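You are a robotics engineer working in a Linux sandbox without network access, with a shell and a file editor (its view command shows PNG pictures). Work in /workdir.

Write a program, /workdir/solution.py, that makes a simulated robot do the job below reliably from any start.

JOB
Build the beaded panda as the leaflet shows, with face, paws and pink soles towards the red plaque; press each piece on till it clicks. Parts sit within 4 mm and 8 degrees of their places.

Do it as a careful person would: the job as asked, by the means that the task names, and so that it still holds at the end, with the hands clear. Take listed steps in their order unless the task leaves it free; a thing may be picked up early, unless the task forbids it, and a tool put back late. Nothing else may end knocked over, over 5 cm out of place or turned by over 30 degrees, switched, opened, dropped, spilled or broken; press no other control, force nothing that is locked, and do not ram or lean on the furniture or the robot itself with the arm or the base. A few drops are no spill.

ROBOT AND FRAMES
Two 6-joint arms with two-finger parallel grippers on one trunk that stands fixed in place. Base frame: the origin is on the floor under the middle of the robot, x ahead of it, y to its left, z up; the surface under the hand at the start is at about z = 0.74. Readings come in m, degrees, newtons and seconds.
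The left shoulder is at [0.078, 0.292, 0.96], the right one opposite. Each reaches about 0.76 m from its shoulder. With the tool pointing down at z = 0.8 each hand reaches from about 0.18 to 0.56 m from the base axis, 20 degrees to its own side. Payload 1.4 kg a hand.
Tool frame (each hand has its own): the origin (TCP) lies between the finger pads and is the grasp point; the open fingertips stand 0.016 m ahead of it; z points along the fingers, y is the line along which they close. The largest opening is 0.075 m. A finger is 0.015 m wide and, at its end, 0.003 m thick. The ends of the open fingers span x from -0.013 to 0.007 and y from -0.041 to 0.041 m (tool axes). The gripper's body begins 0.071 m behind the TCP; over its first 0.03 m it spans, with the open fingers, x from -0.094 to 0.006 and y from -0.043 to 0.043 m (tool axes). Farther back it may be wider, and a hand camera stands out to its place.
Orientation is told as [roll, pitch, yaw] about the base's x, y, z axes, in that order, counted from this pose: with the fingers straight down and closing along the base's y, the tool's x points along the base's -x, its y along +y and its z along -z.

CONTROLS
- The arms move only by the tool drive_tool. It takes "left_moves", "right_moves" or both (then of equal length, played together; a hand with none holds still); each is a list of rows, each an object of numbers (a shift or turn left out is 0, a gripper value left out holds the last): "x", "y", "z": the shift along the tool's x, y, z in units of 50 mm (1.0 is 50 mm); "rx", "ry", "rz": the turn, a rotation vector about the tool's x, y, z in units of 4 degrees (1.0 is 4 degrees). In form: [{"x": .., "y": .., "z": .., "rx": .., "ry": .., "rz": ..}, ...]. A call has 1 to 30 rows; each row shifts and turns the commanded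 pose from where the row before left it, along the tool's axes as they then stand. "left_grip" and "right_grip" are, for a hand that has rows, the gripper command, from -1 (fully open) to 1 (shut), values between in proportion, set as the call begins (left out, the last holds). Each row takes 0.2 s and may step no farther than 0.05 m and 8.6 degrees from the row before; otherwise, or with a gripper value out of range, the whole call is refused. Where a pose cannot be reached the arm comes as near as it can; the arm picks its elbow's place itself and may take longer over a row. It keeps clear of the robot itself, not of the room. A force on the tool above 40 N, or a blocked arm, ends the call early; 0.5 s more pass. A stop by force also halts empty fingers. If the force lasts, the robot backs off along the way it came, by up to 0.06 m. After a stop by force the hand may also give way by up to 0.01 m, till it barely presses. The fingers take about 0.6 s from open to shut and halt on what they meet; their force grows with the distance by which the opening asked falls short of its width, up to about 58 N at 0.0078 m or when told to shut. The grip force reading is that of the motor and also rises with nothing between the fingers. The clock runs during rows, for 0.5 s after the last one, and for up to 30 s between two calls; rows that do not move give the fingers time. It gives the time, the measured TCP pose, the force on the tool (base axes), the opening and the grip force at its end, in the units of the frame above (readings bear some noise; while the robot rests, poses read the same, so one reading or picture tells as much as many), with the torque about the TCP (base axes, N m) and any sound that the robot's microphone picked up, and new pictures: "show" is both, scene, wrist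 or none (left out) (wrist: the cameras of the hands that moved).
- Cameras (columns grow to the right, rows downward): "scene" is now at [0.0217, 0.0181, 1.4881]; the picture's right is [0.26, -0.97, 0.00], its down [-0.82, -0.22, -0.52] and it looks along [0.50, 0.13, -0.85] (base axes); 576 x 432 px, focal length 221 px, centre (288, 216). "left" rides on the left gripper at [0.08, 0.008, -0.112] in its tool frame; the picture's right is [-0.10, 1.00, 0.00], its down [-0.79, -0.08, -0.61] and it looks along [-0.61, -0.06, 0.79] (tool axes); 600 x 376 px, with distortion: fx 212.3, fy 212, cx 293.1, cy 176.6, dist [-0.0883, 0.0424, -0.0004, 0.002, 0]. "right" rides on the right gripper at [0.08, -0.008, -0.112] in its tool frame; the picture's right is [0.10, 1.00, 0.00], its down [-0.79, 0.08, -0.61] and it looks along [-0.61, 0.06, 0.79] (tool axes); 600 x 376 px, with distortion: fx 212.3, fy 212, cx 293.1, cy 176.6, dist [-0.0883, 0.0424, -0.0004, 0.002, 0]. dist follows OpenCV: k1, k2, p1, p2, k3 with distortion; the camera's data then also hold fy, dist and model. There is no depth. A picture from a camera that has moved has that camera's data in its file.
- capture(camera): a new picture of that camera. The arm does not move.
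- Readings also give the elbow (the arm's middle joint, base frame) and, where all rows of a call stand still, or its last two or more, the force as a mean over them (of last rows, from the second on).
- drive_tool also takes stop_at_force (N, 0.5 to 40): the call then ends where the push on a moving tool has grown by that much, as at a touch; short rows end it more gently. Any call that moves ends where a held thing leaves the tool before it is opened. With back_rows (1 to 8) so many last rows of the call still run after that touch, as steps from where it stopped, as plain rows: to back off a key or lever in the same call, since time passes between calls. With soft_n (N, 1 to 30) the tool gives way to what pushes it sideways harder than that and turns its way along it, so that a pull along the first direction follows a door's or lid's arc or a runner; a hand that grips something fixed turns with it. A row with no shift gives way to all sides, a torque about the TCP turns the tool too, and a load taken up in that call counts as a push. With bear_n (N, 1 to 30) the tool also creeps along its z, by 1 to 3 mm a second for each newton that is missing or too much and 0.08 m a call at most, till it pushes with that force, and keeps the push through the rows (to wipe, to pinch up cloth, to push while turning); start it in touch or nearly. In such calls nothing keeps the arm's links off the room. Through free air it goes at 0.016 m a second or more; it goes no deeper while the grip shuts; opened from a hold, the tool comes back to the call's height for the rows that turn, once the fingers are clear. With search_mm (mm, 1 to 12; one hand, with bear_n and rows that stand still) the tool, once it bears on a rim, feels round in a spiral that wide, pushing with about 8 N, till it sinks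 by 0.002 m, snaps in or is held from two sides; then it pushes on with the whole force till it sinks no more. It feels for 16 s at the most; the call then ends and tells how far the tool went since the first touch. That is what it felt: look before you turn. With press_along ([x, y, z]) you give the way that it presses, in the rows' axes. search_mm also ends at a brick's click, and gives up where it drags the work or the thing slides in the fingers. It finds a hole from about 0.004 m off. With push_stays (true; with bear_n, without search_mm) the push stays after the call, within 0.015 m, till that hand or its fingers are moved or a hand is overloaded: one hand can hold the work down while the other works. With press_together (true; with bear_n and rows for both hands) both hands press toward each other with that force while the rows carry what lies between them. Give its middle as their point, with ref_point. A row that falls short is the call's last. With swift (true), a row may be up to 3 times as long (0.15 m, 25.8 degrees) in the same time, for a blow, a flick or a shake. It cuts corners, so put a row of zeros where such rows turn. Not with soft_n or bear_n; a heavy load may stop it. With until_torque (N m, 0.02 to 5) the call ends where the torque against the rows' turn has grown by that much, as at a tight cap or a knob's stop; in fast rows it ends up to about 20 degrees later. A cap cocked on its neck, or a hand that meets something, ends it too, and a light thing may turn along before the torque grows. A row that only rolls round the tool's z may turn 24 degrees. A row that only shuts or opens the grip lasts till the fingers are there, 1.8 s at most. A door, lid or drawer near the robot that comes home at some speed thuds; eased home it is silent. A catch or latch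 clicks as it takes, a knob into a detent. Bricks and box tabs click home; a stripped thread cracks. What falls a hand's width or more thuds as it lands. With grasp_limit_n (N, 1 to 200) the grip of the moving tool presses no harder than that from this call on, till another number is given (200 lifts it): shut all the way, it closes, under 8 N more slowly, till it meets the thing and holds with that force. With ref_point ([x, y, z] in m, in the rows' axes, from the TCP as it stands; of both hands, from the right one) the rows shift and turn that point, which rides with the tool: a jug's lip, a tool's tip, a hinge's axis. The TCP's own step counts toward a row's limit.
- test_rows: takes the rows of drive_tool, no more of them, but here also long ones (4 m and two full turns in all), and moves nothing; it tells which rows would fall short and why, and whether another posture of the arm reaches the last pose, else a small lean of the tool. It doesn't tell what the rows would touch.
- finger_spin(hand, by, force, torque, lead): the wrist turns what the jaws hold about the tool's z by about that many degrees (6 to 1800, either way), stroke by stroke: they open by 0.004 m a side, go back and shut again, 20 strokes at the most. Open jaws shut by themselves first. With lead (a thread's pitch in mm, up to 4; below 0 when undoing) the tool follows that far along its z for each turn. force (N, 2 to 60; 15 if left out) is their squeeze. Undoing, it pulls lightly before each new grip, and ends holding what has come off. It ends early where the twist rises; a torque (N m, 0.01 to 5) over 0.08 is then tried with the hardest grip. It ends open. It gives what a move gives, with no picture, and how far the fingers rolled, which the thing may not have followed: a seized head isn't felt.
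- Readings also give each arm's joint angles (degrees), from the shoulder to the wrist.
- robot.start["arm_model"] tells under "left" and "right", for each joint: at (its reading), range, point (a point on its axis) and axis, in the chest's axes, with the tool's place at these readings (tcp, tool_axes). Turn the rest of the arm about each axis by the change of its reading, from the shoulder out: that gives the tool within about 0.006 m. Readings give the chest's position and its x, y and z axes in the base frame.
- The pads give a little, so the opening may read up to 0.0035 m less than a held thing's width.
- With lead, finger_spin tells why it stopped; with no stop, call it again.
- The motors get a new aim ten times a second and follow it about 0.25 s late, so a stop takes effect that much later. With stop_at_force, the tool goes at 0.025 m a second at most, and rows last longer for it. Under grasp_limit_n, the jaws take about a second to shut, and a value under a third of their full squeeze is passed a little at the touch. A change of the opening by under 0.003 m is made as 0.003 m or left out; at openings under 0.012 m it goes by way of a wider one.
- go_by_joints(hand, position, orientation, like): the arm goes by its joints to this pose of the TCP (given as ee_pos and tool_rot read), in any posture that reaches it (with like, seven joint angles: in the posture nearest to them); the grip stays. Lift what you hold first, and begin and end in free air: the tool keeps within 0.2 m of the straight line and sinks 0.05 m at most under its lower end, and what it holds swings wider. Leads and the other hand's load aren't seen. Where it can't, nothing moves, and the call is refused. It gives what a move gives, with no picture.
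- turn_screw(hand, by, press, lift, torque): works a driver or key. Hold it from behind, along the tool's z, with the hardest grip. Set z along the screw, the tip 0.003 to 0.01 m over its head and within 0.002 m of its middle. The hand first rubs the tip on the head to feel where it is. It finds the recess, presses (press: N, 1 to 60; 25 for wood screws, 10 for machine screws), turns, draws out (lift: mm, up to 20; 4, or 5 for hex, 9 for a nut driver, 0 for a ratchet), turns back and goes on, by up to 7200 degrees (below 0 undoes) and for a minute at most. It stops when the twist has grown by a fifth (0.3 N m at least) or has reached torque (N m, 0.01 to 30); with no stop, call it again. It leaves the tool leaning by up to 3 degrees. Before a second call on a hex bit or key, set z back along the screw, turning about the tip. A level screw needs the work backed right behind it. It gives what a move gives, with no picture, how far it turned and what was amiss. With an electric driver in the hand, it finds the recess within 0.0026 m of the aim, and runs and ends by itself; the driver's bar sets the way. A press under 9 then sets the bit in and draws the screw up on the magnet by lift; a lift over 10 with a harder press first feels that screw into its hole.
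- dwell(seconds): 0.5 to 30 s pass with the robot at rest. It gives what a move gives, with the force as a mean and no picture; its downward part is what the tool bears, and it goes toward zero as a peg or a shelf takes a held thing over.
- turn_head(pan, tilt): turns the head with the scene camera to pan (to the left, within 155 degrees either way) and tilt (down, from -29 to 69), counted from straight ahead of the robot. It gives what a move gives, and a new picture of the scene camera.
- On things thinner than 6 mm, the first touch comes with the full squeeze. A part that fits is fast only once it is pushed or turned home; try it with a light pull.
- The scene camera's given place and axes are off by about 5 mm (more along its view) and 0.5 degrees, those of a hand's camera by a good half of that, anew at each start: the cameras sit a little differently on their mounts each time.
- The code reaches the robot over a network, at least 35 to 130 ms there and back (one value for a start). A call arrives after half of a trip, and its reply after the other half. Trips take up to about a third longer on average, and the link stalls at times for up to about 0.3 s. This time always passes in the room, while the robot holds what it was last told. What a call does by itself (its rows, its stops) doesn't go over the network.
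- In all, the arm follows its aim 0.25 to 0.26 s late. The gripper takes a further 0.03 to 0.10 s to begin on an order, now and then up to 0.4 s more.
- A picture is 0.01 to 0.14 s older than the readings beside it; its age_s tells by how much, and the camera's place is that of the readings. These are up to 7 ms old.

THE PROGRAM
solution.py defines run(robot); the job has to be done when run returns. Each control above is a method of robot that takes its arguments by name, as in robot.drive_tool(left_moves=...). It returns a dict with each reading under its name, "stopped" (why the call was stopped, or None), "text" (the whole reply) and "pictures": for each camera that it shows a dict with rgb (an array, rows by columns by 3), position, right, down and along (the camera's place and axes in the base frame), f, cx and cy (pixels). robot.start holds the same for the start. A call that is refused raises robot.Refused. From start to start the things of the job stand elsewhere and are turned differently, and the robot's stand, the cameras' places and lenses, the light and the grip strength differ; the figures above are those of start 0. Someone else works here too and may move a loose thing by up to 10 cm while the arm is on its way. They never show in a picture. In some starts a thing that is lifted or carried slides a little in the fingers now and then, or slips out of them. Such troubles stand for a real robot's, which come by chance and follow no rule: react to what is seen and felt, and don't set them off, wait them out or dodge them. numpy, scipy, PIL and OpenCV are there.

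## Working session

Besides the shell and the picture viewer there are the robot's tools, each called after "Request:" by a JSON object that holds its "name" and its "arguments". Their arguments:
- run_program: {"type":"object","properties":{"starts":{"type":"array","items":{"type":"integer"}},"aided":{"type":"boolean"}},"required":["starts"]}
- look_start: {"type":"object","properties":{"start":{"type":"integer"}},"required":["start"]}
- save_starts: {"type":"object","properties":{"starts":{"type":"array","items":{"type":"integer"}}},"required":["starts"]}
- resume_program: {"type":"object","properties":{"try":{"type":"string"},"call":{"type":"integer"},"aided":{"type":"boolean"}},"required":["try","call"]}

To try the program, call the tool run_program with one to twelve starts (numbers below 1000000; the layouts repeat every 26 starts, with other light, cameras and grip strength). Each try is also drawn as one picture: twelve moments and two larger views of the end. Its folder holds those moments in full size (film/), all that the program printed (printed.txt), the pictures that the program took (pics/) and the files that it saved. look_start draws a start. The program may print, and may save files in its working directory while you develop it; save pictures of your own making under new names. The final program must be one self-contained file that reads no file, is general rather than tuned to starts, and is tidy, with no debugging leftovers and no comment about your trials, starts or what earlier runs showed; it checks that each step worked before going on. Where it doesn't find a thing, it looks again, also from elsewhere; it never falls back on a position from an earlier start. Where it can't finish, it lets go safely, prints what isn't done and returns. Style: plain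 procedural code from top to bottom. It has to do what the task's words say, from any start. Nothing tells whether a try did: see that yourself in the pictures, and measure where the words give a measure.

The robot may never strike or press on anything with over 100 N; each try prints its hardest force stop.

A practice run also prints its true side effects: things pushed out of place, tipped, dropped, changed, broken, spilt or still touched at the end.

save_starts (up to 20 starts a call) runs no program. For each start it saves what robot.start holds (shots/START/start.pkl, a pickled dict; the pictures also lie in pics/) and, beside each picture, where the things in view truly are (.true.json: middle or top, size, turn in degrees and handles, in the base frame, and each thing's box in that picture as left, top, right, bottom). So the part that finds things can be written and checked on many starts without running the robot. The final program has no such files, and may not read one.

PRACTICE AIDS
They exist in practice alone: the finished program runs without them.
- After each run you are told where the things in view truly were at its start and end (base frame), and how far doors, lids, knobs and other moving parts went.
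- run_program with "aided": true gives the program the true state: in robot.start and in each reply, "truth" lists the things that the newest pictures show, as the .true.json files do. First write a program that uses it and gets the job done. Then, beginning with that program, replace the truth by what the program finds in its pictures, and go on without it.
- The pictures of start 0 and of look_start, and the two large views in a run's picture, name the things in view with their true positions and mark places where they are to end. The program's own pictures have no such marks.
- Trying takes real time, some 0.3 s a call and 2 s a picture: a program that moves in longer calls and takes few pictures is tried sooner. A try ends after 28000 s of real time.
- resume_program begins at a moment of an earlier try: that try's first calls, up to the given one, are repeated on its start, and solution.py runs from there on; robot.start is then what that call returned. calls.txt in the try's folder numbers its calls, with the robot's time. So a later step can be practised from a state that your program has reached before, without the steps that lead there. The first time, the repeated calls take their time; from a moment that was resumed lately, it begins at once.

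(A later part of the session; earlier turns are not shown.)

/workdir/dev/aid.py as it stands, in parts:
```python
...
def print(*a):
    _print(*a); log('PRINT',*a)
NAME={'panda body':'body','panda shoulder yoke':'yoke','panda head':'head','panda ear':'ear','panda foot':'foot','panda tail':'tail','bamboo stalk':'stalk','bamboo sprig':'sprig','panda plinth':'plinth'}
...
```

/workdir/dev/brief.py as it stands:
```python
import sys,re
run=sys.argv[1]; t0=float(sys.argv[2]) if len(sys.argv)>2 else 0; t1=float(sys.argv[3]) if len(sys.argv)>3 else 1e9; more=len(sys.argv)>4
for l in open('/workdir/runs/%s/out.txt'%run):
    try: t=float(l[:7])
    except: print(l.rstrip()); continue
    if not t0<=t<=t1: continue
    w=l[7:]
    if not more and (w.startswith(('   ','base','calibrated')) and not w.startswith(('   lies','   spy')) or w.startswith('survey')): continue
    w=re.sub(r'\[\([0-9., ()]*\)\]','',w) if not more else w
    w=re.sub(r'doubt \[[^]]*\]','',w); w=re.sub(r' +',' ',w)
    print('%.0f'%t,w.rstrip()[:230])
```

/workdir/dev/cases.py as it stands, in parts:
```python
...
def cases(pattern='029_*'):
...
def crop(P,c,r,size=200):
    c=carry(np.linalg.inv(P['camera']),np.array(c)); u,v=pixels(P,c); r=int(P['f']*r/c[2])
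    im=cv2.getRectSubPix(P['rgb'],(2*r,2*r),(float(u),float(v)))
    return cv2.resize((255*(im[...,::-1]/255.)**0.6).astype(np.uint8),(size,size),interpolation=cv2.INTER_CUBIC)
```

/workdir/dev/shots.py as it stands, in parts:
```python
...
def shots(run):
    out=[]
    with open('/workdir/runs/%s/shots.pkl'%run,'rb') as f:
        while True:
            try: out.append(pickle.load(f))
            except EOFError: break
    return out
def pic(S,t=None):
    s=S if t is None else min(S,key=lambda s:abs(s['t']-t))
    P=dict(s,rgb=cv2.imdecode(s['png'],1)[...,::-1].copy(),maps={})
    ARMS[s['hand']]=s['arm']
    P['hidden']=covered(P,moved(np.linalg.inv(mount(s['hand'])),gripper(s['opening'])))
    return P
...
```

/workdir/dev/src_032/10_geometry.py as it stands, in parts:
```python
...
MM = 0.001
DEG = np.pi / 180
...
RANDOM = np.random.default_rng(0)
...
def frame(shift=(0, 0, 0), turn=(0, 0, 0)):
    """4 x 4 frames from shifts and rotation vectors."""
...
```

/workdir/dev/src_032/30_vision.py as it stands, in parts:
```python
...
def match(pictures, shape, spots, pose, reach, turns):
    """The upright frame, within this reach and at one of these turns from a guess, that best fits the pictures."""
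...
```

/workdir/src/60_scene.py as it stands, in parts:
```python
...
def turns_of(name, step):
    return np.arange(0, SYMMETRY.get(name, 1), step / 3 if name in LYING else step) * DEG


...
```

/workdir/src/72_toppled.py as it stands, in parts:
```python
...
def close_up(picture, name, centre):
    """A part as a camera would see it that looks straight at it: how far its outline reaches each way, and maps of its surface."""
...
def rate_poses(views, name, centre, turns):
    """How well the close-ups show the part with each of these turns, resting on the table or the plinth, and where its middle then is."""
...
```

```bash
cd /workdir && python dev/brief.py 032_start19 250 900 | head -70
```

```text
277  lies foot -1.4 152
277  lies ear -7.3 142
277 FALLEN left foot [281.4 161.9 759.4] yaw 88.7 tilt 150 TRUE foot off [ 6.2 7.7 -1.2] tilt 141 yaw 94.0
277 plan foot left 25.1 None grasp [ 72.8 -35. ] [ 319.4 -153.3 748.4] yaw 24.1 tilt 150 -> 70
301 PRINT the fingers did not close on the foot
310 plan foot left 24.1 None grasp [-107.2 45. ] [365.3 -25.6 747.6] yaw 29.7 tilt 150 -> 65
364  lies foot -0.9 0
364  lies ear -7.6 110
364 FALLEN left foot [295.5 150.4 741.1] yaw -95.7 tilt 2 TRUE foot off [ 5.3 8.5 -0.5] tilt 125 yaw 79.0
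390 located left foot [296.7 149.7 740.3] yaw -98.0 TRUE-est [ 4.3 9.3 -6.3] yaw 177.0 tilt 125
390 plan foot left 12.5 None grasp [-98. 10.] [299. -87. 740.] yaw -150.0 tilt 0 -> 0
436 put down [299. -87. 740.] yaw -150.0 0
446 plan foot left 6.2 (10, -38, 22) grasp [-60. 40.] [ 10. -38. 22.] yaw 0.0 tilt 0 -> 0
491  lies foot -1.1 132
491  lies ear -5.7 127
491 FALLEN left foot [294.5 -92.6 758.7] yaw 18.7 tilt 130 TRUE foot off [ 7.5 8.4 -2.6] tilt 125 yaw 27.0
491 plan foot left 17.1 None grasp [ 45.6 -40. ] [ 318.3 -155.3 745.3] yaw 84.8 tilt 130 -> 45
540 put down [ 318.3 -155.3 745.3] yaw 84.8 45
551 plan foot right 1.1 None grasp [60. 35.] [292.9 -93. 740. ] yaw 48.1 tilt 45 -> 0
601 plan foot right 0.0 None grasp [60. 15.] [293. -93. 740.] yaw -56.9 tilt 45 -> 0
654  lies foot -0.9 0
654  lies ear -5.0 121
654 FALLEN right foot [ 307.8 -176. 739.9] yaw 55.4 tilt 1 TRUE foot off [8.3 5.8 0.7] tilt 125 yaw -127.0
682 located right foot [ 307.8 -177. 739.8] yaw 55.2 TRUE-est [ 8.2 7. -5.8] yaw 177.8 tilt 125
682 plan foot right 12.3 None grasp [-34.8 10. ] [299. -87. 740.] yaw 30.0 tilt 0 -> 0
723 put down [299. -87. 740.] yaw 30.0 0
732 plan foot right 6.7 (10, -38, 22) grasp [120. 40.] [ 10. -38. 22.] yaw 0.0 tilt 0 -> 0
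778  lies foot -0.4 0
778  lies ear -4.5 127
778 FALLEN right foot [298.9 -85.8 740.9] yaw 29.8 tilt 2 TRUE foot off [ 8.4 6.5 -0.3] tilt 125 yaw -153.0
813 located right foot [298.8 -86.3 740.7] yaw 30.2 TRUE-est [ 8.2 7.3 -6.7] yaw 176.8 tilt 125
813 plan foot right 5.1 (10, -38, 22) grasp [120.2 40. ] [ 10. -38. 22.] yaw 0.0 tilt 0 -> 0
848 DROPPED foot at [354.1 195. 829.5] base [400.2 207.8 740. ] yaw -86.7 {((0.362, 0.222, 0.772), 145), ((0.367, 0.108, 0.751), 0)}
852 PRINT the held thing left the tool
862 plan foot left 9.0 None grasp [-90. 10.] [299. -87. 740.] yaw 135.0 tilt 0 -> 0
```

```bash
cd /workdir && cat src/20_shapes.py; cat dev/t_orient.py; cat /tmp/t1.py
```

```text
# ---------------------------------------------------------------- shapes
# A shape is a list of convex pieces, each (corner points, colour). Sizes are written in mm.
# A part's frame lies in the mouth of its hole, z up, with its front towards -y.

def ball(centre, radii, colour, floor=0, ceiling=1000, turn=(0, 0, 0), count=260):
    k = np.arange(count) + 0.5
    z = 1 - 2 * k / count
    rim = np.sqrt(1 - z * z)
    points = carry(frame(centre, np.array(turn) * DEG), np.c_[rim * np.cos(2.4 * k), rim * np.sin(2.4 * k), z] * radii)
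    points[:, 2] = points[:, 2].clip(floor, ceiling)
    return points * MM, colour


def drum(x, y, radius, bottom, top, colour):
    angle, z = combos(np.arange(24) * 15 * DEG, [bottom, top]).T
    return np.c_[x + radius * np.cos(angle), y + radius * np.sin(angle), z] * MM, colour


def block(length, width, height, colour, edge=2):
    corners = combos([edge - length / 2, length / 2 - edge], [edge - width / 2, width / 2 - edge], [edge, height - edge])
    return np.vstack([ball(corner, edge, colour, count=60)[0] for corner in corners]), colour


def moved(T, shape):
    return [(carry(T, points), colour) for points, colour in shape]


def patch(centre, radii, azimuth, elevation, size):
    """Points of a round patch on an ellipsoid, and their normals; the angles are counted from the front."""
    ways = unit(ball((0, 0, 0), 1, "", -1, count=1500)[0])
    ways = ways[ways @ carry(frame(turn=azimuth * DEG * Z) @ frame(turn=-elevation * DEG * X), -Y) > np.cos(size * DEG)]
    return (centre + ways * radii) * MM, unit(ways / radii)


def seat(x, radius, bottom, top, colour):
    return [drum(x, 0, radius, bottom, top, colour), drum(x, 0, 2.3, top, top + 8, colour)]


PLINTH = [block(140, 120, 22, "wood"), drum(50, -13, 9.5, 22, 34, "brass")]
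LEAF = [ball((0, -19, 4.5), (4.7, 10.3, 2.6), "green", turn=(-8, 0, 0), count=120)]
SHAPES = {
    "plinth": PLINTH,
    "holder": [block(50, 50, 30, "wood", 1)],
    "body": [ball((0, 0, 24.5), (27.4, 27.4, 27.5), "white", 0, 50)] + seat(0, 12, 48, 50, "white"),
    "foot": [ball((0, 0, 9.4), (11.3, 14.2, 12.4), "soled")],
    "tail": [ball((0, 0, 9), (9.55, 9.55, 9.2), "white")],
    "yoke": [ball((0, 0, 7.5), (24.9, 20.6, 11.3), "black", 0, 19)] + seat(0, 11, 17, 19, "black")
            + [ball((side * 19.1, -20.5, 9.3), (8.7, 17.3, 10.8), "black", turn=(-8, 0, 0)) for side in (1, -1)],
    "head": [ball((0, 0, 20.7), (26.9, 23.7, 21.8), "white"), ball((0, -22.5, 14.5), (6, 4.5, 4), "white", count=60)]
            + seat(17, 7.6, 26, 42, "white") + seat(-17, 7.6, 26, 42, "white"),
    "ear": [ball((0, 0, 7.1), (10.7, 10.7, 10.6), "black")],
    "stalk": [drum(0, 0, 5.3, 0, 116, "green"), drum(0, 0, 2.3, 116, 124, "green")],
    "sprig": [ball((0, 0, 11.4), (8.1, 8.1, 14.7), "green")]
             + [piece for angle in (-30, 90, 210) for piece in moved(frame(turn=angle * DEG * Z), LEAF)],
}
# Patches of another colour tell where a part's front is.
SPOTS = {"foot": ("pink", [patch((0, 0, 9.4), (10.8, 13.7, 11.9), -2, 14, 44)]), "ear": ("pink", []),
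         "head": ("dark", [patch((0, 0, 20.7), (26.4, 23.2, 21.3), side * 27.5, 17, 15) for side in (1, -1)]), "body": ("dark", [])}
PLAIN = ("pink", [])


def finger(side, opening, sections):
    """A finger as convex pieces between cross-sections (z, back, front, thickness), in the tool's frame."""
    rings = [np.array([(x, side * (opening / MM / 2 + y), z) for x in (back, front) for y in (0, thick)]) * MM
             for z, back, front, thick in sections]
    return [(np.vstack(pair), "black") for pair in zip(rings, rings[1:])]


FINGER_LOOK = [(14.2, -5.1, 7.2, 2.3), (-12.7, -25.5, 7.6, 6.9), (-45, -44.7, 9.4, 18.1)]
FINGER_ROOT = [(-41, -44, 10, 19), (-70, -70, 10, 24)]
PALM = [(combos([-90, 11], [-50, 50], [-56, -170]) * MM, "black")]


def fingers(opening, sections=FINGER_LOOK):
    return finger(1, opening, sections) + finger(-1, opening, sections)


def gripper(opening):
    return fingers(opening) + fingers(opening, FINGER_ROOT) + PALM


def cloud(shape, spacing):
    """Points about this far apart all over a shape's surface."""
    found = [np.zeros((0, 3))]
    for piece, _ in shape:
        hull = ConvexHull(piece)
        faces = piece[hull.simplices]
        area = np.linalg.norm(np.cross(faces[:, 1] - faces[:, 0], faces[:, 2] - faces[:, 0]), axis=1)
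        chosen = faces[RANDOM.choice(len(faces), int(4 * hull.area / spacing ** 2), p=area / area.sum())]
        found += [piece, np.einsum("nk,nka->na", RANDOM.dirichlet([0.5] * 3, len(chosen)), chosen)]
    points = np.vstack(found)
    return points[np.unique(np.round(points / spacing).astype(int) @ [1, 1000, 1000000], return_index=True)[1]]


FINGER_SOLID = [(16, -6, 7.5, 2.5), (-12, -26, 8, 7), (-50, -60, 9, 21), (-71, -90, 9, 23)]
FINGER_POINTS = np.vstack([cloud(finger(1, 0, FINGER_SOLID[:2]), 4 * MM), cloud(finger(1, 0, FINGER_SOLID[1:]), 12 * MM)])
HAND_POINTS = cloud([(combos([-94, 8], [-46, 46], [-71, -101]) * MM, "black"),
                     drum(-44, 0, 36, -140, -101, "black"),
                     ball((-44, 0, -180), (58, 58, 62), "black", -1000, count=30),
                     (combos([0, 70], [-14, 14], [-115, -140]) * MM, "black"),
                     (combos([62, 108], [-26, 26], [-98, -142]) * MM, "black")], 16 * MM)


def hand_points(opening):
    one = FINGER_POINTS + opening / 2 * Y
    return np.vstack([one, one * [1, -1, 1], HAND_POINTS])
exec(open('/workdir/dev/cases.py').read())
C=pickle.load(open('dev/cases029.pkl','rb'))
for t in pickle.load(open('dev/toppled.pkl','rb')):
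    tr=[k for k in t['shots'][0]['truth'] if k['tilt']>5 and t['name'] in k['name']][0]
    C.append(dict(name=t['name'],run=t['run'],shots=t['shots'][:5],truth=tr,pose=None,c=np.array(t['c'])))
def centre_of(c): return c['c'] if c['pose'] is None else carry(c['pose'],middle_of(c['name']))
exec(open('dev/t_orient.py').read())
rows={}
for i,c in enumerate(C):
    t0=time.time(); name=c['name']
    if name=='stalk' or sys.argv[1:] and name not in sys.argv: continue
    cen=centre_of(c); P=[pic(s) for s in c['shots']]
    sc,T=how_it_lies(P,name,cen)
    if T is None: rows.setdefault(name,[]).append('%d none'%i); continue
    tilt=np.arccos(T[2,2].clip(-1,1))/DEG
    err=np.nan if c['pose'] is None else np.arccos(np.clip(T[:3,2]@c['pose'][:3,2],-1,1))/DEG
    r=how_it_lies(P,RIVALS[name],cen)[0] if name in RIVALS else np.nan
    rows.setdefault(name,[]).append('%s%d:%d>%.0f/%.0f s%.1f%s'%('!'*bool(abs(tilt-c['truth']['tilt'])>20),i,c['truth']['tilt'],tilt,err,sc,'' if np.isnan(r) else ' r%.1f'%r+'?'*bool(r>sc)))
for n in rows: print(n,' | '.join(rows[n]))
print(time.time()-t0)
```

```bash
cd /workdir && cat dev/cases.py; grep -h "FALLEN" runs/03[12]_*/out.txt | grep -c foot; for r in runs/031_* runs/032_*; do grep -H "FALLEN" $r/out.txt | sed -e 's/\[([0-9., ()]*)\]//' -e 's/runs.//' -e 's/.out.txt://' | awk '{gsub(/ +/," ");print}' | grep -E "foot|tail|ear" | sed -E 's/\[[^]]*\] yaw/yaw/' ; done | cut -c1-150 | head -120
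```

```text
exec(open('/workdir/dev/shots.py').read())
def cases(pattern='029_*'):
    out=[]
    for d in sorted(glob.glob('/workdir/runs/'+pattern)):
        run=d.split('/')[-1]; S=shots(run)
        with open(d+'/cases.pkl','rb') as f:
            while True:
                try: c=pickle.load(f)
                except EOFError: break
                c['run']=run; c['shots']=[s for s in S if s['t']<=c['t']+0.01][-5:]; out.append(c)
    return out
def crop(P,c,r,size=200):
    c=carry(np.linalg.inv(P['camera']),np.array(c)); u,v=pixels(P,c); r=int(P['f']*r/c[2])
    im=cv2.getRectSubPix(P['rgb'],(2*r,2*r),(float(u),float(v)))
    return cv2.resize((255*(im[...,::-1]/255.)**0.6).astype(np.uint8),(size,size),interpolation=cv2.INTER_CUBIC)
61
031_start1 418.1 FALLEN right foot yaw 135.2 tilt 0 TRUE foot off [ 3.4 -7.6 1.5] tilt 0 yaw 139.0
031_start1 491.1 FALLEN left foot yaw 141.8 tilt 2 TRUE foot off [-0.6 -3.5 -1.7] tilt 0 yaw 139.0
031_start1 608.1 FALLEN right foot yaw 174.4 tilt 1 TRUE foot off [ 0.5 -7.5 0.9] tilt 0 yaw 175.0
031_start1 687.3 FALLEN left foot yaw 175.6 tilt 2 TRUE foot off [-0.6 -4.8 -1.6] tilt 0 yaw 175.0
031_start1 804.5 FALLEN right foot yaw 36.8 tilt 88 TRUE ear off [ 2.6 -3.9 1.2] tilt 0 yaw -171.0
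031_start1 885.5 FALLEN right foot yaw 102.7 tilt 29 TRUE ear off [ 2.9 -3.7 1.9] tilt 0 yaw -171.0
031_start1 978.6 FALLEN left foot yaw -35.1 tilt 72 TRUE ear off [-0.1 -3.4 -2.2] tilt 0 yaw -101.0
031_start11125.1 FALLEN left foot yaw 95.2 tilt 70 TRUE ear off [ 1.1 -5.1 -1.6] tilt 82 yaw -12.0
031_start11187.2 FALLEN left foot yaw 80.5 tilt 63 TRUE ear off [ 0.8 -5.5 -3.4] tilt 88 yaw -6.0
031_start11240.5 FALLEN left foot yaw 172.2 tilt 92 TRUE ear off [-0.4 -5.9 -2.5] tilt 88 yaw -6.0
031_start11334.3 FALLEN right foot yaw -74.6 tilt 93 TRUE ear off [ 2.5 -6.9 0.1] tilt 0 yaw 138.0
031_start11404.3 FALLEN right foot yaw -55.7 tilt 108 TRUE ear off [ 0.7 -8.4 1.1] tilt 0 yaw 137.0
031_start11482.6 FALLEN right foot yaw -37.7 tilt 107 TRUE ear off [ 1. -7.6 -0.2] tilt 0 yaw 136.0
031_start111488.0 FALLEN right ear yaw 0.2 tilt 1 TRUE ear off [-4.8 -4. 0.9] tilt 0 yaw -21.0
031_start51441.3 FALLEN right ear yaw 0.0 tilt 0 TRUE ear off [5.8 4.6 5.8] tilt 0 yaw 86.0
031_start7 391.4 FALLEN right foot yaw -83.2 tilt 1 TRUE foot off [ 2.5 -8.1 0.2] tilt 0 yaw -83.0
031_start7 494.1 FALLEN left foot yaw 67.1 tilt 2 TRUE foot off [ 2.6 -10. 0.7] tilt 0 yaw 65.0
031_start7 644.7 FALLEN left foot yaw -131.3 tilt 72 TRUE foot off [ 2.5 -11.9 -1.3] tilt 80 yaw -154.0
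031_start7 732.3 FALLEN left foot yaw -138.8 tilt 60 TRUE foot off [ 3.7 -10.4 -1.5] tilt 57 yaw -141.0
031_start7 817.5 FALLEN left foot yaw -168.8 tilt 2 TRUE foot off [ 2.5 -8.4 -0.4] tilt 0 yaw -169.0
031_start7 931.3 FALLEN right foot yaw -47.1 tilt 2 TRUE foot off [ 3.9 -8.2 -0.4] tilt 0 yaw -47.0
031_start71138.8 FALLEN left tail yaw -0.2 tilt 0 TRUE tail off [ 2.3 -10.2 -1.5] tilt 73 yaw -97.0
031_start71282.9 FALLEN left tail yaw 84.4 tilt 117 TRUE tail off [ 3.2 -8.9 -2.9] tilt 111 yaw -117.0
031_start71375.3 FALLEN left tail yaw 140.1 tilt 117 TRUE tail off [ 2.4 -9.5 -3.6] tilt 111 yaw 71.0
031_start71466.5 FALLEN left tail yaw 0.0 tilt 0 TRUE tail off [ 2.8 -8.4 -2.2] tilt 0 yaw -121.0
032_start13 607.0 FALLEN right foot yaw -43.4 tilt 1 TRUE foot off [6. 0.1 0.7] tilt 0 yaw -41.0
032_start13 831.2 FALLEN left foot yaw 81.9 tilt 146 TRUE foot off [-3. -3.4 -0.5] tilt 145 yaw 77.0
032_start13 924.9 FALLEN left foot yaw -141.5 tilt 68 TRUE foot off [ 1.5 -3.8 0.3] tilt 72 yaw -140.0
032_start13 974.8 FALLEN right foot yaw -65.6 tilt 55 TRUE foot off [ 4.5 -3.1 -3.8] tilt 72 yaw -140.0
032_start131065.9 FALLEN left foot yaw -75.7 tilt 73 TRUE foot off [ 0.7 -4.1 0.4] tilt 80 yaw -45.0
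032_start131167.0 FALLEN right foot yaw -11.8 tilt 2 TRUE foot off [6.1 0.3 1.1] tilt 0 yaw -11.0
032_start131291.9 FALLEN left foot yaw -135.9 tilt 3 TRUE foot off [ 5.2 -1.1 -0.2] tilt 0 yaw -135.0
032_start131540.9 FALLEN left foot yaw -159.8 tilt 2 TRUE foot off [4.6 0.6 0.4] tilt 0 yaw -160.0
032_start131669.5 FALLEN right ear yaw -0.1 tilt 1 TRUE ear off [ 6.9 -0.5 0.9] tilt 0 yaw 50.0
032_start14 746.2 FALLEN left ear yaw -0.3 tilt 1 TRUE ear off [ 1.5 6.7 -0.1] tilt 0 yaw -80.0
032_start14 871.0 FALLEN left foot yaw -140.3 tilt 2 TRUE foot off [ 6.6 6.2 -4.5] tilt 0 yaw -140.0
032_start14 995.3 FALLEN right foot yaw 55.4 tilt 76 TRUE ear off [ 4.9 4.5 -1.9] tilt 85 yaw -47.0
032_start141073.7 FALLEN left foot yaw 15.4 tilt 2 TRUE foot off [ 6. 5.5 -2.3] tilt 0 yaw 17.0
032_start141264.0 FALLEN left ear yaw 35.6 tilt 59 TRUE ear off [ 0.7 5.7 -3.9] tilt 85 yaw -47.0
032_start141373.4 FALLEN left ear yaw -65.0 tilt 81 TRUE ear off [ 0.7 3.6 -0.3] tilt 85 yaw -55.0
032_start141471.8 FALLEN left ear yaw -0.0 tilt 0 TRUE ear off [1.8 4.1 1.3] tilt 0 yaw -1.0
032_start16 512.8 FALLEN left foot yaw -143.4 tilt 3 TRUE foot off [-2.6 -7.2 2.3] tilt 0 yaw -143.0
032_start16 698.6 FALLEN right foot yaw -44.7 tilt 37 TRUE foot off [ 3.4 -10.1 -1.2] tilt 0 yaw -42.0
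032_start16 752.4 FALLEN left foot yaw -42.6 tilt 1 TRUE foot off [ 0.3 -11.5 -0.6] tilt 0 yaw -42.0
032_start16 880.0 FALLEN left foot yaw 132.7 tilt 3 TRUE foot off [-0.3 -7.2 1.7] tilt 0 yaw 130.0
032_start16 993.2 FALLEN left foot yaw 146.5 tilt 143 TRUE foot off [-0.3 -8.8 -1.8] tilt 137 yaw 144.0
032_start161095.3 FALLEN left foot yaw 73.1 tilt 142 TRUE foot off [ -0. -13.3 -3.5] tilt 118 yaw 53.0
032_start161206.0 FALLEN left foot yaw 137.2 tilt 106 TRUE foot off [ 1.7 -13.6 -3. ] tilt 109 yaw 112.0
032_start161303.4 FALLEN left foot yaw -112.6 tilt 1 TRUE foot off [ 0.2 -11.9 -0.7] tilt 0 yaw -111.0
032_start161427.4 FALLEN right foot yaw -48.6 tilt 39 TRUE foot off [ 1.8 -9.4 -1. ] tilt 0 yaw -46.0
032_start161476.3 FALLEN left foot yaw -46.0 tilt 1 TRUE foot off [ -0.3 -11.5 -0.7] tilt 0 yaw -46.0
032_start161713.6 FALLEN left tail yaw 0.1 tilt 1 TRUE tail off [ 1.6 -8.4 -1.5] tilt 0 yaw 52.0
032_start17 612.4 FALLEN left foot yaw -178.1 tilt 2 TRUE foot off [ 6. -2.6 0.4] tilt 0 yaw -178.0
032_start17 701.3 FALLEN left ear yaw 0.3 tilt 1 TRUE ear off [ 4.9 -3. -0.6] tilt 0 yaw -155.0
032_start17 780.4 FALLEN left ear yaw 0.3 tilt 1 TRUE ear off [ 5.1 -2.9 -0.7] tilt 0 yaw -155.0
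032_start17 964.1 FALLEN right foot yaw 105.7 tilt 74 TRUE ear off [ 5.7 -1.5 -0.8] tilt 0 yaw -153.0
032_start171008.6 FALLEN right ear yaw -37.8 tilt 159 TRUE ear off [6.2 1.1 0.7] tilt 162 yaw -2.0
032_start171109.2 FALLEN left ear yaw -108.7 tilt 157 TRUE ear off [ 4.7 -2.2 -5.1] tilt 162 yaw -98.0
032_start171211.1 FALLEN left ear yaw -134.4 tilt 81 TRUE ear off [ 6.1 -2.7 -1.6] tilt 82 yaw -15.0
032_start171276.7 FALLEN left ear yaw 156.0 tilt 79 TRUE ear off [ 6.5 -3.5 -2. ] tilt 82 yaw -15.0
032_start171391.3 FALLEN left ear yaw -65.1 tilt 28 TRUE ear off [ 5.6 -3. -1.8] tilt 0 yaw 61.0
032_start171492.7 FALLEN left ear yaw -0.1 tilt 0 TRUE ear off [ 6.3 -1.2 -0.4] tilt 0 yaw -149.0
032_start171651.0 FALLEN left foot yaw -124.0 tilt 0 TRUE foot off [ 5.6 -2.1 -1.7] tilt 0 yaw -124.0
032_start19 276.9 FALLEN left foot yaw 88.7 tilt 150 TRUE foot off [ 6.2 7.7 -1.2] tilt 141 yaw 94.0
032_start19 364.5 FALLEN left foot yaw -95.7 tilt 2 TRUE foot off [ 5.3 8.5 -0.5] tilt 125 yaw 79.0
032_start19 490.7 FALLEN left foot yaw 18.7 tilt 130 TRUE foot off [ 7.5 8.4 -2.6] tilt 125 yaw 27.0
032_start19 653.5 FALLEN right foot yaw 55.4 tilt 1 TRUE foot off [8.3 5.8 0.7] tilt 125 yaw -127.0
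032_start19 777.9 FALLEN right foot yaw 29.8 tilt 2 TRUE foot off [ 8.4 6.5 -0.3] tilt 125 yaw -153.0
032_start19 906.3 FALLEN left foot yaw 109.9 tilt 1 TRUE foot off [5.3 8. 2.5] tilt 0 yaw 108.0
032_start191032.5 FALLEN left foot yaw -35.9 tilt 1 TRUE foot off [5.5 7.6 3.1] tilt 0 yaw -33.0
032_start191180.8 FALLEN left foot yaw 87.7 tilt 134 TRUE foot off [ 4.3 7.4 -1.2] tilt 125 yaw 102.0
032_start191282.7 FALLEN left foot yaw 150.4 tilt 151 TRUE foot off [ 6.1 8. -1.3] tilt 141 yaw 162.0
032_start191376.2 FALLEN left foot yaw -124.7 tilt 1 TRUE foot off [6.3 8.4 1.4] tilt 113 yaw 56.0
032_start191615.9 FALLEN left foot yaw -53.1 tilt 2 TRUE foot off [4.9 6.5 1.3] tilt 125 yaw 122.0
032_start20 829.1 FALLEN left ear yaw -0.0 tilt 0 TRUE ear off [ 8.7 -0.9 1.3] tilt 0 yaw 155.0
032_start20 975.6 FALLEN right ear yaw -145.3 tilt 89 TRUE ear off [5.8 2. 0.7] tilt 87 yaw 36.0
032_start201072.8 FALLEN right ear yaw 0.3 tilt 1 TRUE ear off [7.7 4.1 0.3] tilt 0 yaw 17.0
032_start201159.6 FALLEN left ear yaw 63.3 tilt 23 TRUE ear off [10.7 2.9 -1. ] tilt 0 yaw 17.0
032_start201250.5 FALLEN left ear yaw 0.1 tilt 0 TRUE ear off [ 9.6 3.1 -0.4] tilt 0 yaw -10.0
032_start201396.1 FALLEN left foot yaw -149.4 tilt 1 TRUE foot off [8.3 1.6 1.1] tilt 0 yaw -149.0
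032_start22 547.4 FALLEN left foot yaw 29.3 tilt 0 TRUE foot off [7.7 0.2 0.7] tilt 0 yaw 30.0
032_start22 838.3 FALLEN left foot yaw 136.1 tilt 0 TRUE foot off [ 8.3 -0.5 0.5] tilt 0 yaw 135.0
032_start221120.5 FALLEN left foot yaw -30.4 tilt 2 TRUE foot off [ 7.9 0.9 -0. ] tilt 0 yaw -30.0
032_start221435.7 FALLEN right foot yaw -39.6 tilt 1 TRUE foot off [7.6 1.3 4.4] tilt 0 yaw -38.0
032_start221567.2 FALLEN left foot yaw -3.9 tilt 1 TRUE foot off [8.7 1.2 1.6] tilt 0 yaw -2.0
032_start23 909.0 FALLEN left ear yaw -0.0 tilt 0 TRUE ear off [ 2.6 -0.7 -0.5] tilt 0 yaw 39.0
032_start231029.8 FALLEN left ear yaw -45.7 tilt 134 TRUE ear off [ 3.7 -3.8 -4.2] tilt 139 yaw 62.0
032_start231185.7 FALLEN left ear yaw 174.9 tilt 166 TRUE ear off [ 5. 1.7 -4.7] tilt 162 yaw 34.0
032_start231281.2 FALLEN right ear yaw 15.3 tilt 82 TRUE ear off [ 3.8 -3.2 -1.7] tilt 83 yaw -155.0
032_start231379.0 FALLEN left ear yaw 141.8 tilt 32 TRUE ear off [ 5.1 -3.5 -2.1] tilt 0 yaw 96.0
032_start231471.0 FALLEN left ear yaw -178.8 tilt 43 TRUE ear off [ 4.1 -3.5 -1.4] tilt 0 yaw -43.0
032_start231563.9 FALLEN left ear yaw -0.2 tilt 0 TRUE ear off [ 4.6 -3.3 -1.7] tilt 0 yaw -64.0
032_start231692.7 FALLEN left foot yaw -154.3 tilt 1 TRUE foot off [ 4. -1.9 -0.8] tilt 0 yaw -153.0
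```

```bash
cd /workdir && cat > dev/mk32.py <<'E'
exec(open('/workdir/dev/cases.py').read())
import re
out=[]
for d in sorted(glob.glob('/workdir/runs/031_*')+glob.glob('/workdir/runs/032_*')):
    run=d.split('/')[-1]; S=None
    for l in open(d+'/out.txt'):
        m=re.match(r'\s*([\d.]+) FALLEN (\w+) (\w+) \[([^]]*)\] yaw ([-\d.]+) tilt (\d+) .*TRUE (\w+) off \[([^]]*)\] tilt (\d+) yaw ([-\d.]+)',l)
        if not m: continue
        S=S or shots(run); t=float(m[1]); sh=[s for s in S if s['t']<=t+0.06][-7:]
        # centre: true centre less the offset that was logged
        off=np.array(m[8].split(),float)*MM; p=np.array(m[4].split(),float)*MM
        tr=[k for s in sh for k in s['truth'] if NAME.get(k['name'])==m[7] and np.linalg.norm(np.array(k['centre'])-off-p)<0.04]
        if not tr: continue
        tr=min(tr,key=lambda k:np.linalg.norm(np.array(k['centre'])-off-p))
        for s in sh: s['arm']=dict(s['arm'],held=None)
        out.append(dict(run=run,t=t,name=m[7],said=m[3],est_tilt=int(m[6]),est_yaw=float(m[5]),truth=tr,c=np.array(tr['centre'])-off,shots=sh,pose=None))
pickle.dump(out,open('dev/cases032.pkl','wb')); print(len(out))
E
OMP_NUM_THREADS=1 python dev/mk32.py
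cat > /tmp/v.py <<'E'
exec(open('/workdir/dev/cases.py').read())
C=pickle.load(open('dev/cases032.pkl','rb'))
sel=[c for c in C if c['run']=='032_start19' and c['name']=='foot'][:7]
rows=[]
for c in sel:
    print(c['t'],c['est_tilt'],c['truth']['tilt'])
    rows.append(np.hstack([crop(pic(s),c['c'],0.022,150) for s in c['shots']]))
cv2.imwrite('/tmp/v.png',np.vstack(rows))
E
OMP_NUM_THREADS=1 python /tmp/v.py
```

```text
153
276.9 150 141
364.5 2 125
490.7 130 125
653.5 1 125
777.9 2 125
906.3 1 0
1032.5 1 0
```

View /tmp/v.png

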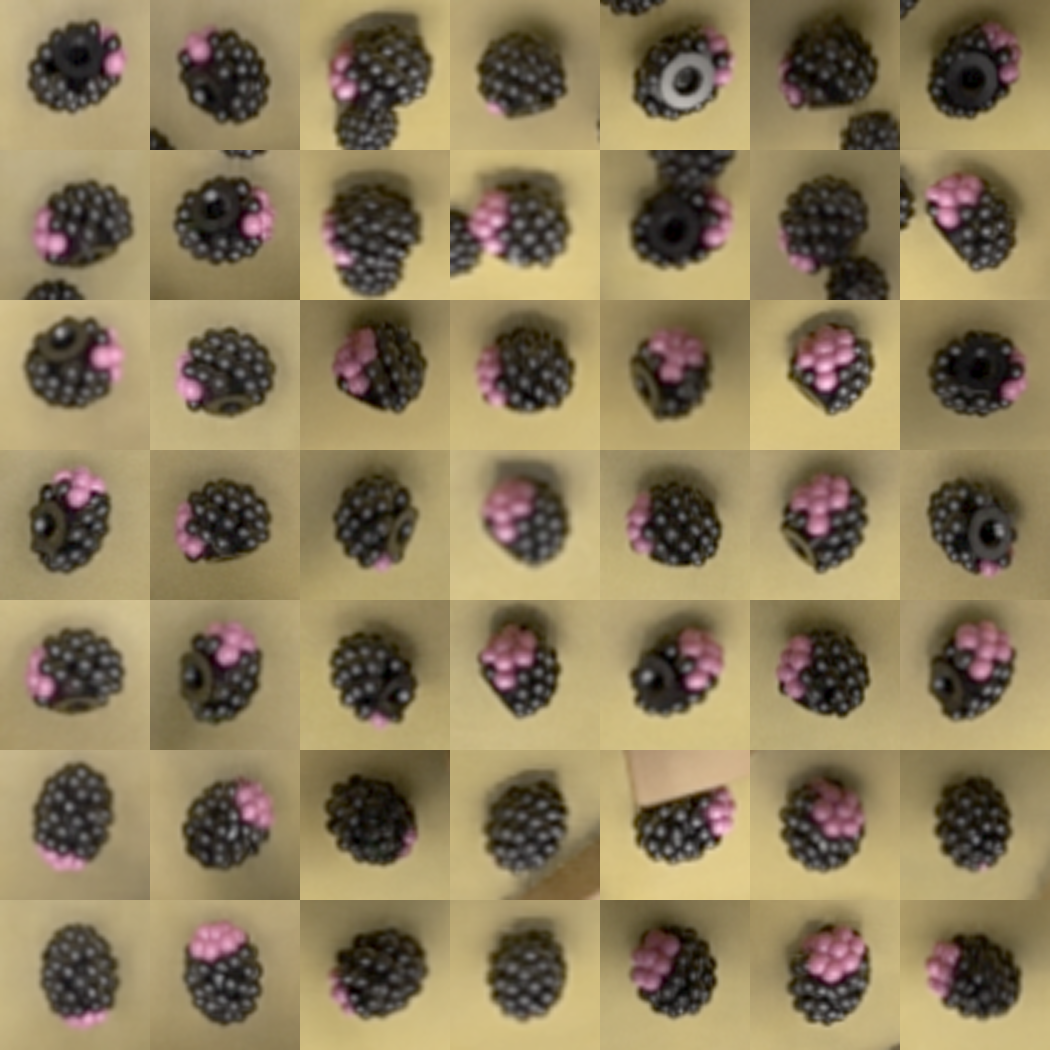

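```bash
cd /workdir && cat > /tmp/v.py <<'E'
exec(open('/workdir/dev/cases.py').read())
C=pickle.load(open('dev/cases032.pkl','rb'))
sel=[c for c in C if c['run']=='032_start19' and c['name']=='foot']
sel=[sel[i] for i in (3,4,6)]
rows=[]
for c in sel:
    V=[close_up(pic(s),'foot',c['c']) for s in c['shots']]
    rows.append(np.hstack([crop(pic(s),c['c'],0.030,150) for s in c['shots']]))
    for k in ('bare','hole'):
        rows.append(np.hstack([cv2.cvtColor(cv2.resize((128+127*v['maps'][k]).clip(0,255).astype(np.uint8),(150,150)),cv2.COLOR_GRAY2BGR) if v else np.zeros((150,150,3),np.uint8) for v in V]))
    V=[v for v in V if v]
    turns=Rotation.from_quat(RANDOM.normal(size=(12000,4)))
    turns=np.vstack([turns_of('foot',5)[:,None]*Z,turns.as_rotvec()])
    sc,_=rate_poses(V,'foot',c['c'],turns); tilt=np.arccos(frame(turn=turns)[:,2,2].clip(-1,1))/DEG
    print(c['t'],len(V),' '.join('%d:%.1f'%(a,sc[(tilt>=a-1)&(tilt<a+15)].max()) for a in range(0,180,15)),'up',sc[:72].max())
cv2.imwrite('/tmp/v.png',np.vstack(rows))
E
OMP_NUM_THREADS=1 python /tmp/v.py
```

```text
653.5 7 0:-8.4 15:-11.6 30:-14.8 45:-15.3 60:-16.9 75:-18.8 90:-17.9 105:-12.6 120:-10.1 135:-12.3 150:-13.9 165:-13.2 up -8.382676688689262
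777.9 7 0:-6.2 15:-7.3 30:-12.7 45:-13.9 60:-14.5 75:-16.9 90:-18.0 105:-11.6 120:-5.8 135:-6.9 150:-6.4 165:-9.9 up -6.15996046343167
1032.5 7 0:-4.2 15:-6.3 30:-8.5 45:-9.2 60:-10.0 75:-12.5 90:-12.3 105:-12.3 120:-13.0 135:-12.1 150:-14.7 165:-19.7 up -4.245942889925994
```

View /tmp/v.png

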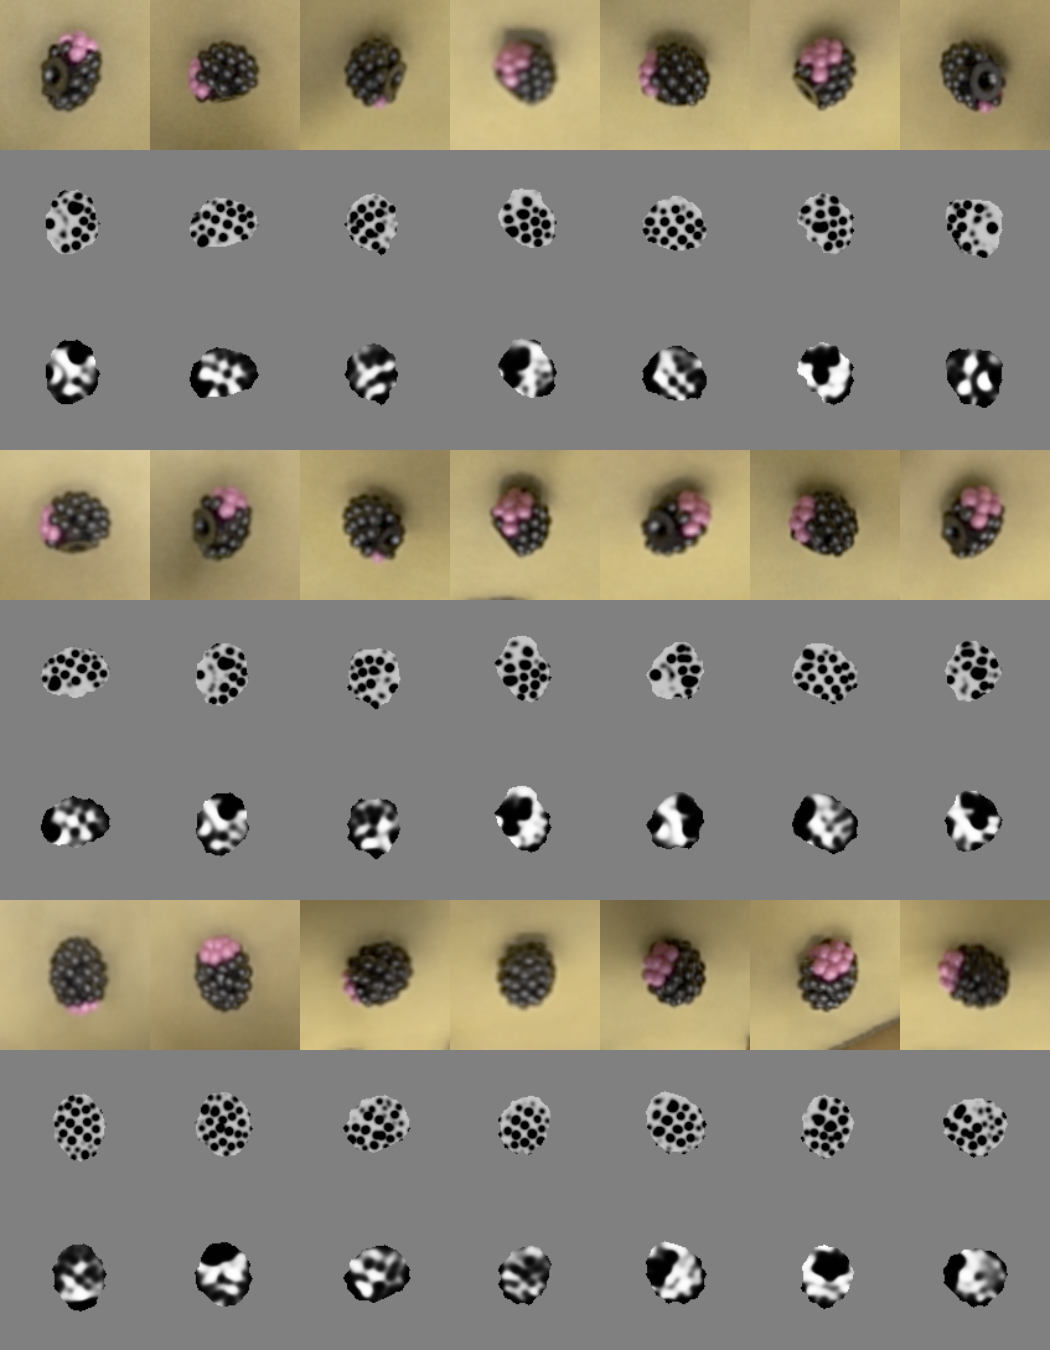

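```bash
cd /workdir && python dev/brief.py 032_start22 540 1200 | head -40; python dev/brief.py 032_start22 600 720 m | cut -c1-200 | head -60
```

```text
547  lies ear -6.1 130
547  lies foot -1.2 0
547 FALLEN left foot [349.3 57.8 740.9] yaw 29.3 tilt 0 TRUE foot off [7.7 0.2 0.7] tilt 0 yaw 30.0
580 located left foot [348.4 57.7 740. ] yaw 31.0 TRUE-est [8.6 0.3 0. ] yaw -1.0 tilt 0
580 plan foot left 5.0 (-34, -38, 22) grasp [-59. 0.] [-34. -38. 22.] yaw 0.0 tilt 0 -> 0
746 PRINT the foot does not go on
785 put down [399. 67. 740.] yaw 135.0 0
795 plan foot left 6.2 (-34, -38, 22) grasp [45. 0.] [-34. -38. 22.] yaw 0.0 tilt 0 -> 0
838  lies foot -0.3 0
838  lies ear -4.2 73
838 FALLEN left foot [398.7 68.4 741.1] yaw 136.1 tilt 0 TRUE foot off [ 8.3 -0.5 0.5] tilt 0 yaw 135.0
870 located left foot [399.4 68.7 740.9] yaw 135.5 TRUE-est [ 7.6 -0.7 -0.9] yaw -0.5 tilt 0
870 plan foot left 5.3 (-34, -38, 22) grasp [45.5 0. ] [-34. -38. 22.] yaw 0.0 tilt 0 -> 0
1026 PRINT the foot does not go on
1067 put down [323. -39. 740.] yaw -30.0 0
1077 plan foot left 6.8 (-34, -38, 22) grasp [-120. 0.] [-34. -38. 22.] yaw 0.0 tilt 0 -> 0
1120  lies foot -0.9 0
1120  lies ear -4.9 92
1120 FALLEN left foot [321.3 -38.7 741.6] yaw -30.4 tilt 2 TRUE foot off [ 7.9 0.9 -0. ] tilt 0 yaw -30.0
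1161 located left foot [321.4 -38.3 740.2] yaw -30.6 TRUE-est [ 7.6 0.3 -0.2] yaw 0.6 tilt 0
1161 plan foot left 6.4 (-34, -38, 22) grasp [-135.6 10. ] [-34. -38. 22.] yaw 0.0 tilt 0 -> 0
601  load foot w 22.3 shift(tool) [0.3 0.2 0.1] turn(tool) [ 0. 0. -0.1] match 1.00 n 19 TRUE-est [ 7.4 -1.2 -0.7] yaw -0.7 tilt 1
607  update plinth [359.3 226.7 740. ] yaw 95.7 vs track [-0.6 0.6 0.1] match 0.77 n 187 strain 3 TRUE-est [ 9.7 -1.7 -0. ] yaw 0.3 tilt 0
612  sink to 18.0 True off [ 0.3 0.2 19. ] F [0.7, -0.1, -0.1]
614  update plinth [359.2 226.9 740.4] yaw 95.8 vs track [-0.5 0.6 0.3] match 0.81 n 211 strain 1 TRUE-est [ 9.8 -1.9 -0.4] yaw 0.2 tilt 0
615  sink to 12.0 True off [-0.2 0.3 12.2] F [-0.5, 0.3, -0.4]
624  sink to -2.0 True off [ 0.6 -0.1 -0.1] F [0.4, -0.4, 4.1]
626  press moved [ 0.2 0.3 -0.1] [-0. -0. -0.1] part z -0.2 F [-0.1, -0.2, 3.9] False
628  press moved [ 0.1 0.5 -1. ] [-0.1 -0. 0. ] part z -1.1 F [0.1, -0.2, 9.3] False
629  press moved [-0.2 -0.1 -2.7] [-0.3 -0.1 0. ] part z -2.8 F [0.8, -0.6, 16.3] False
631  press moved [-0.1 0.5 -3.3] [-0.5 -0.1 0. ] part z -3.4 F [-0.1, -0.5, 21.6] False
633  press moved [-0.2 0.9 -3.9] [-0.6 -0.1 0. ] part z -4.0 F [0.3, -2.4, 25.2] False
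634  press moved [-0.2 1.1 -4.1] [-0.7 0.2 0. ] part z -4.2 F [-1.0, -1.4, 25.3] False
638  update plinth [359.2 227. 740.8] yaw 95.8 vs track [-0.5 0.7 0.6] match 0.81 n 214 strain 2 TRUE-est [ 9.8 -2. -0.8] yaw 0.2 tilt 0
645  sink to -2.0 False off [-0. -0.3 5.2] F [-0.9, 0.1, 3.7]
649  update plinth [359.1 226.5 740.9] yaw 95.8 vs track [-0.5 0.3 0.7] match 0.81 n 223 strain 1 TRUE-est [ 9.9 -1.5 -0.9] yaw 0.2 tilt 0
659  sink to -2.0 True off [ 1.5 -0.8 -0.3] F [0.3, 0.1, 1.0]
661  update plinth [357.7 226.8 740.9] yaw 95.8 vs track [-1.9 0.5 0.6] match 0.84 n 210 strain 6 TRUE-est [11.3 -1.8 -0.9] yaw 0.2 tilt 0
670  sink to -2.0 False off [0.3 0.8 5.7] F [0.4, 0.0, 6.4]
672  update plinth [357.8 226.1 740.6] yaw 95.7 vs track [-1.7 -0.1 0.3] match 0.82 n 216 strain 4 TRUE-est [11.2 -1.1 -0.6] yaw 0.3 tilt 0
681  sink to -2.0 True off [ 0.5 0.8 -0.1] F [-1.3, 1.3, 0.8]
684  update plinth [357.6 225.3 740.8] yaw 95.6 vs track [-1.9 -0.9 0.5] match 0.85 n 220 strain 7 TRUE-est [11.4 -0.3 -0.8] yaw -0.6 tilt 0
692  sink to -2.0 False off [ 1. -0.4 5.8] F [0.3, -0.4, 5.1]
694  update plinth [357.8 226.1 740.8] yaw 95.8 vs track [-1.7 0. 0.5] match 0.81 n 226 strain 2 TRUE-est [11.2 -1.1 -0.8] yaw -0.8 tilt 0
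701  sink to -2.0 False off [0.6 0. 7. ] F [1.3, -0.3, 0.8]
704  update plinth [357.1 225.6 741. ] yaw 95.6 vs track [-2.3 -0.5 0.6] match 0.89 n 210 strain 7 TRUE-est [11.9 -0.6 -1. ] yaw -0.6 tilt 0
709  sink to -2.0 False off [ 2.6 -0.9 8.7] F [0.3, 0.1, -0.2]
712  update plinth [357.8 226.1 741.1] yaw 95.7 vs track [-1.5 0.1 0.7] match 0.83 n 222 strain 2 TRUE-est [11.2 -1.1 -1.1] yaw -0.7 tilt 0
```

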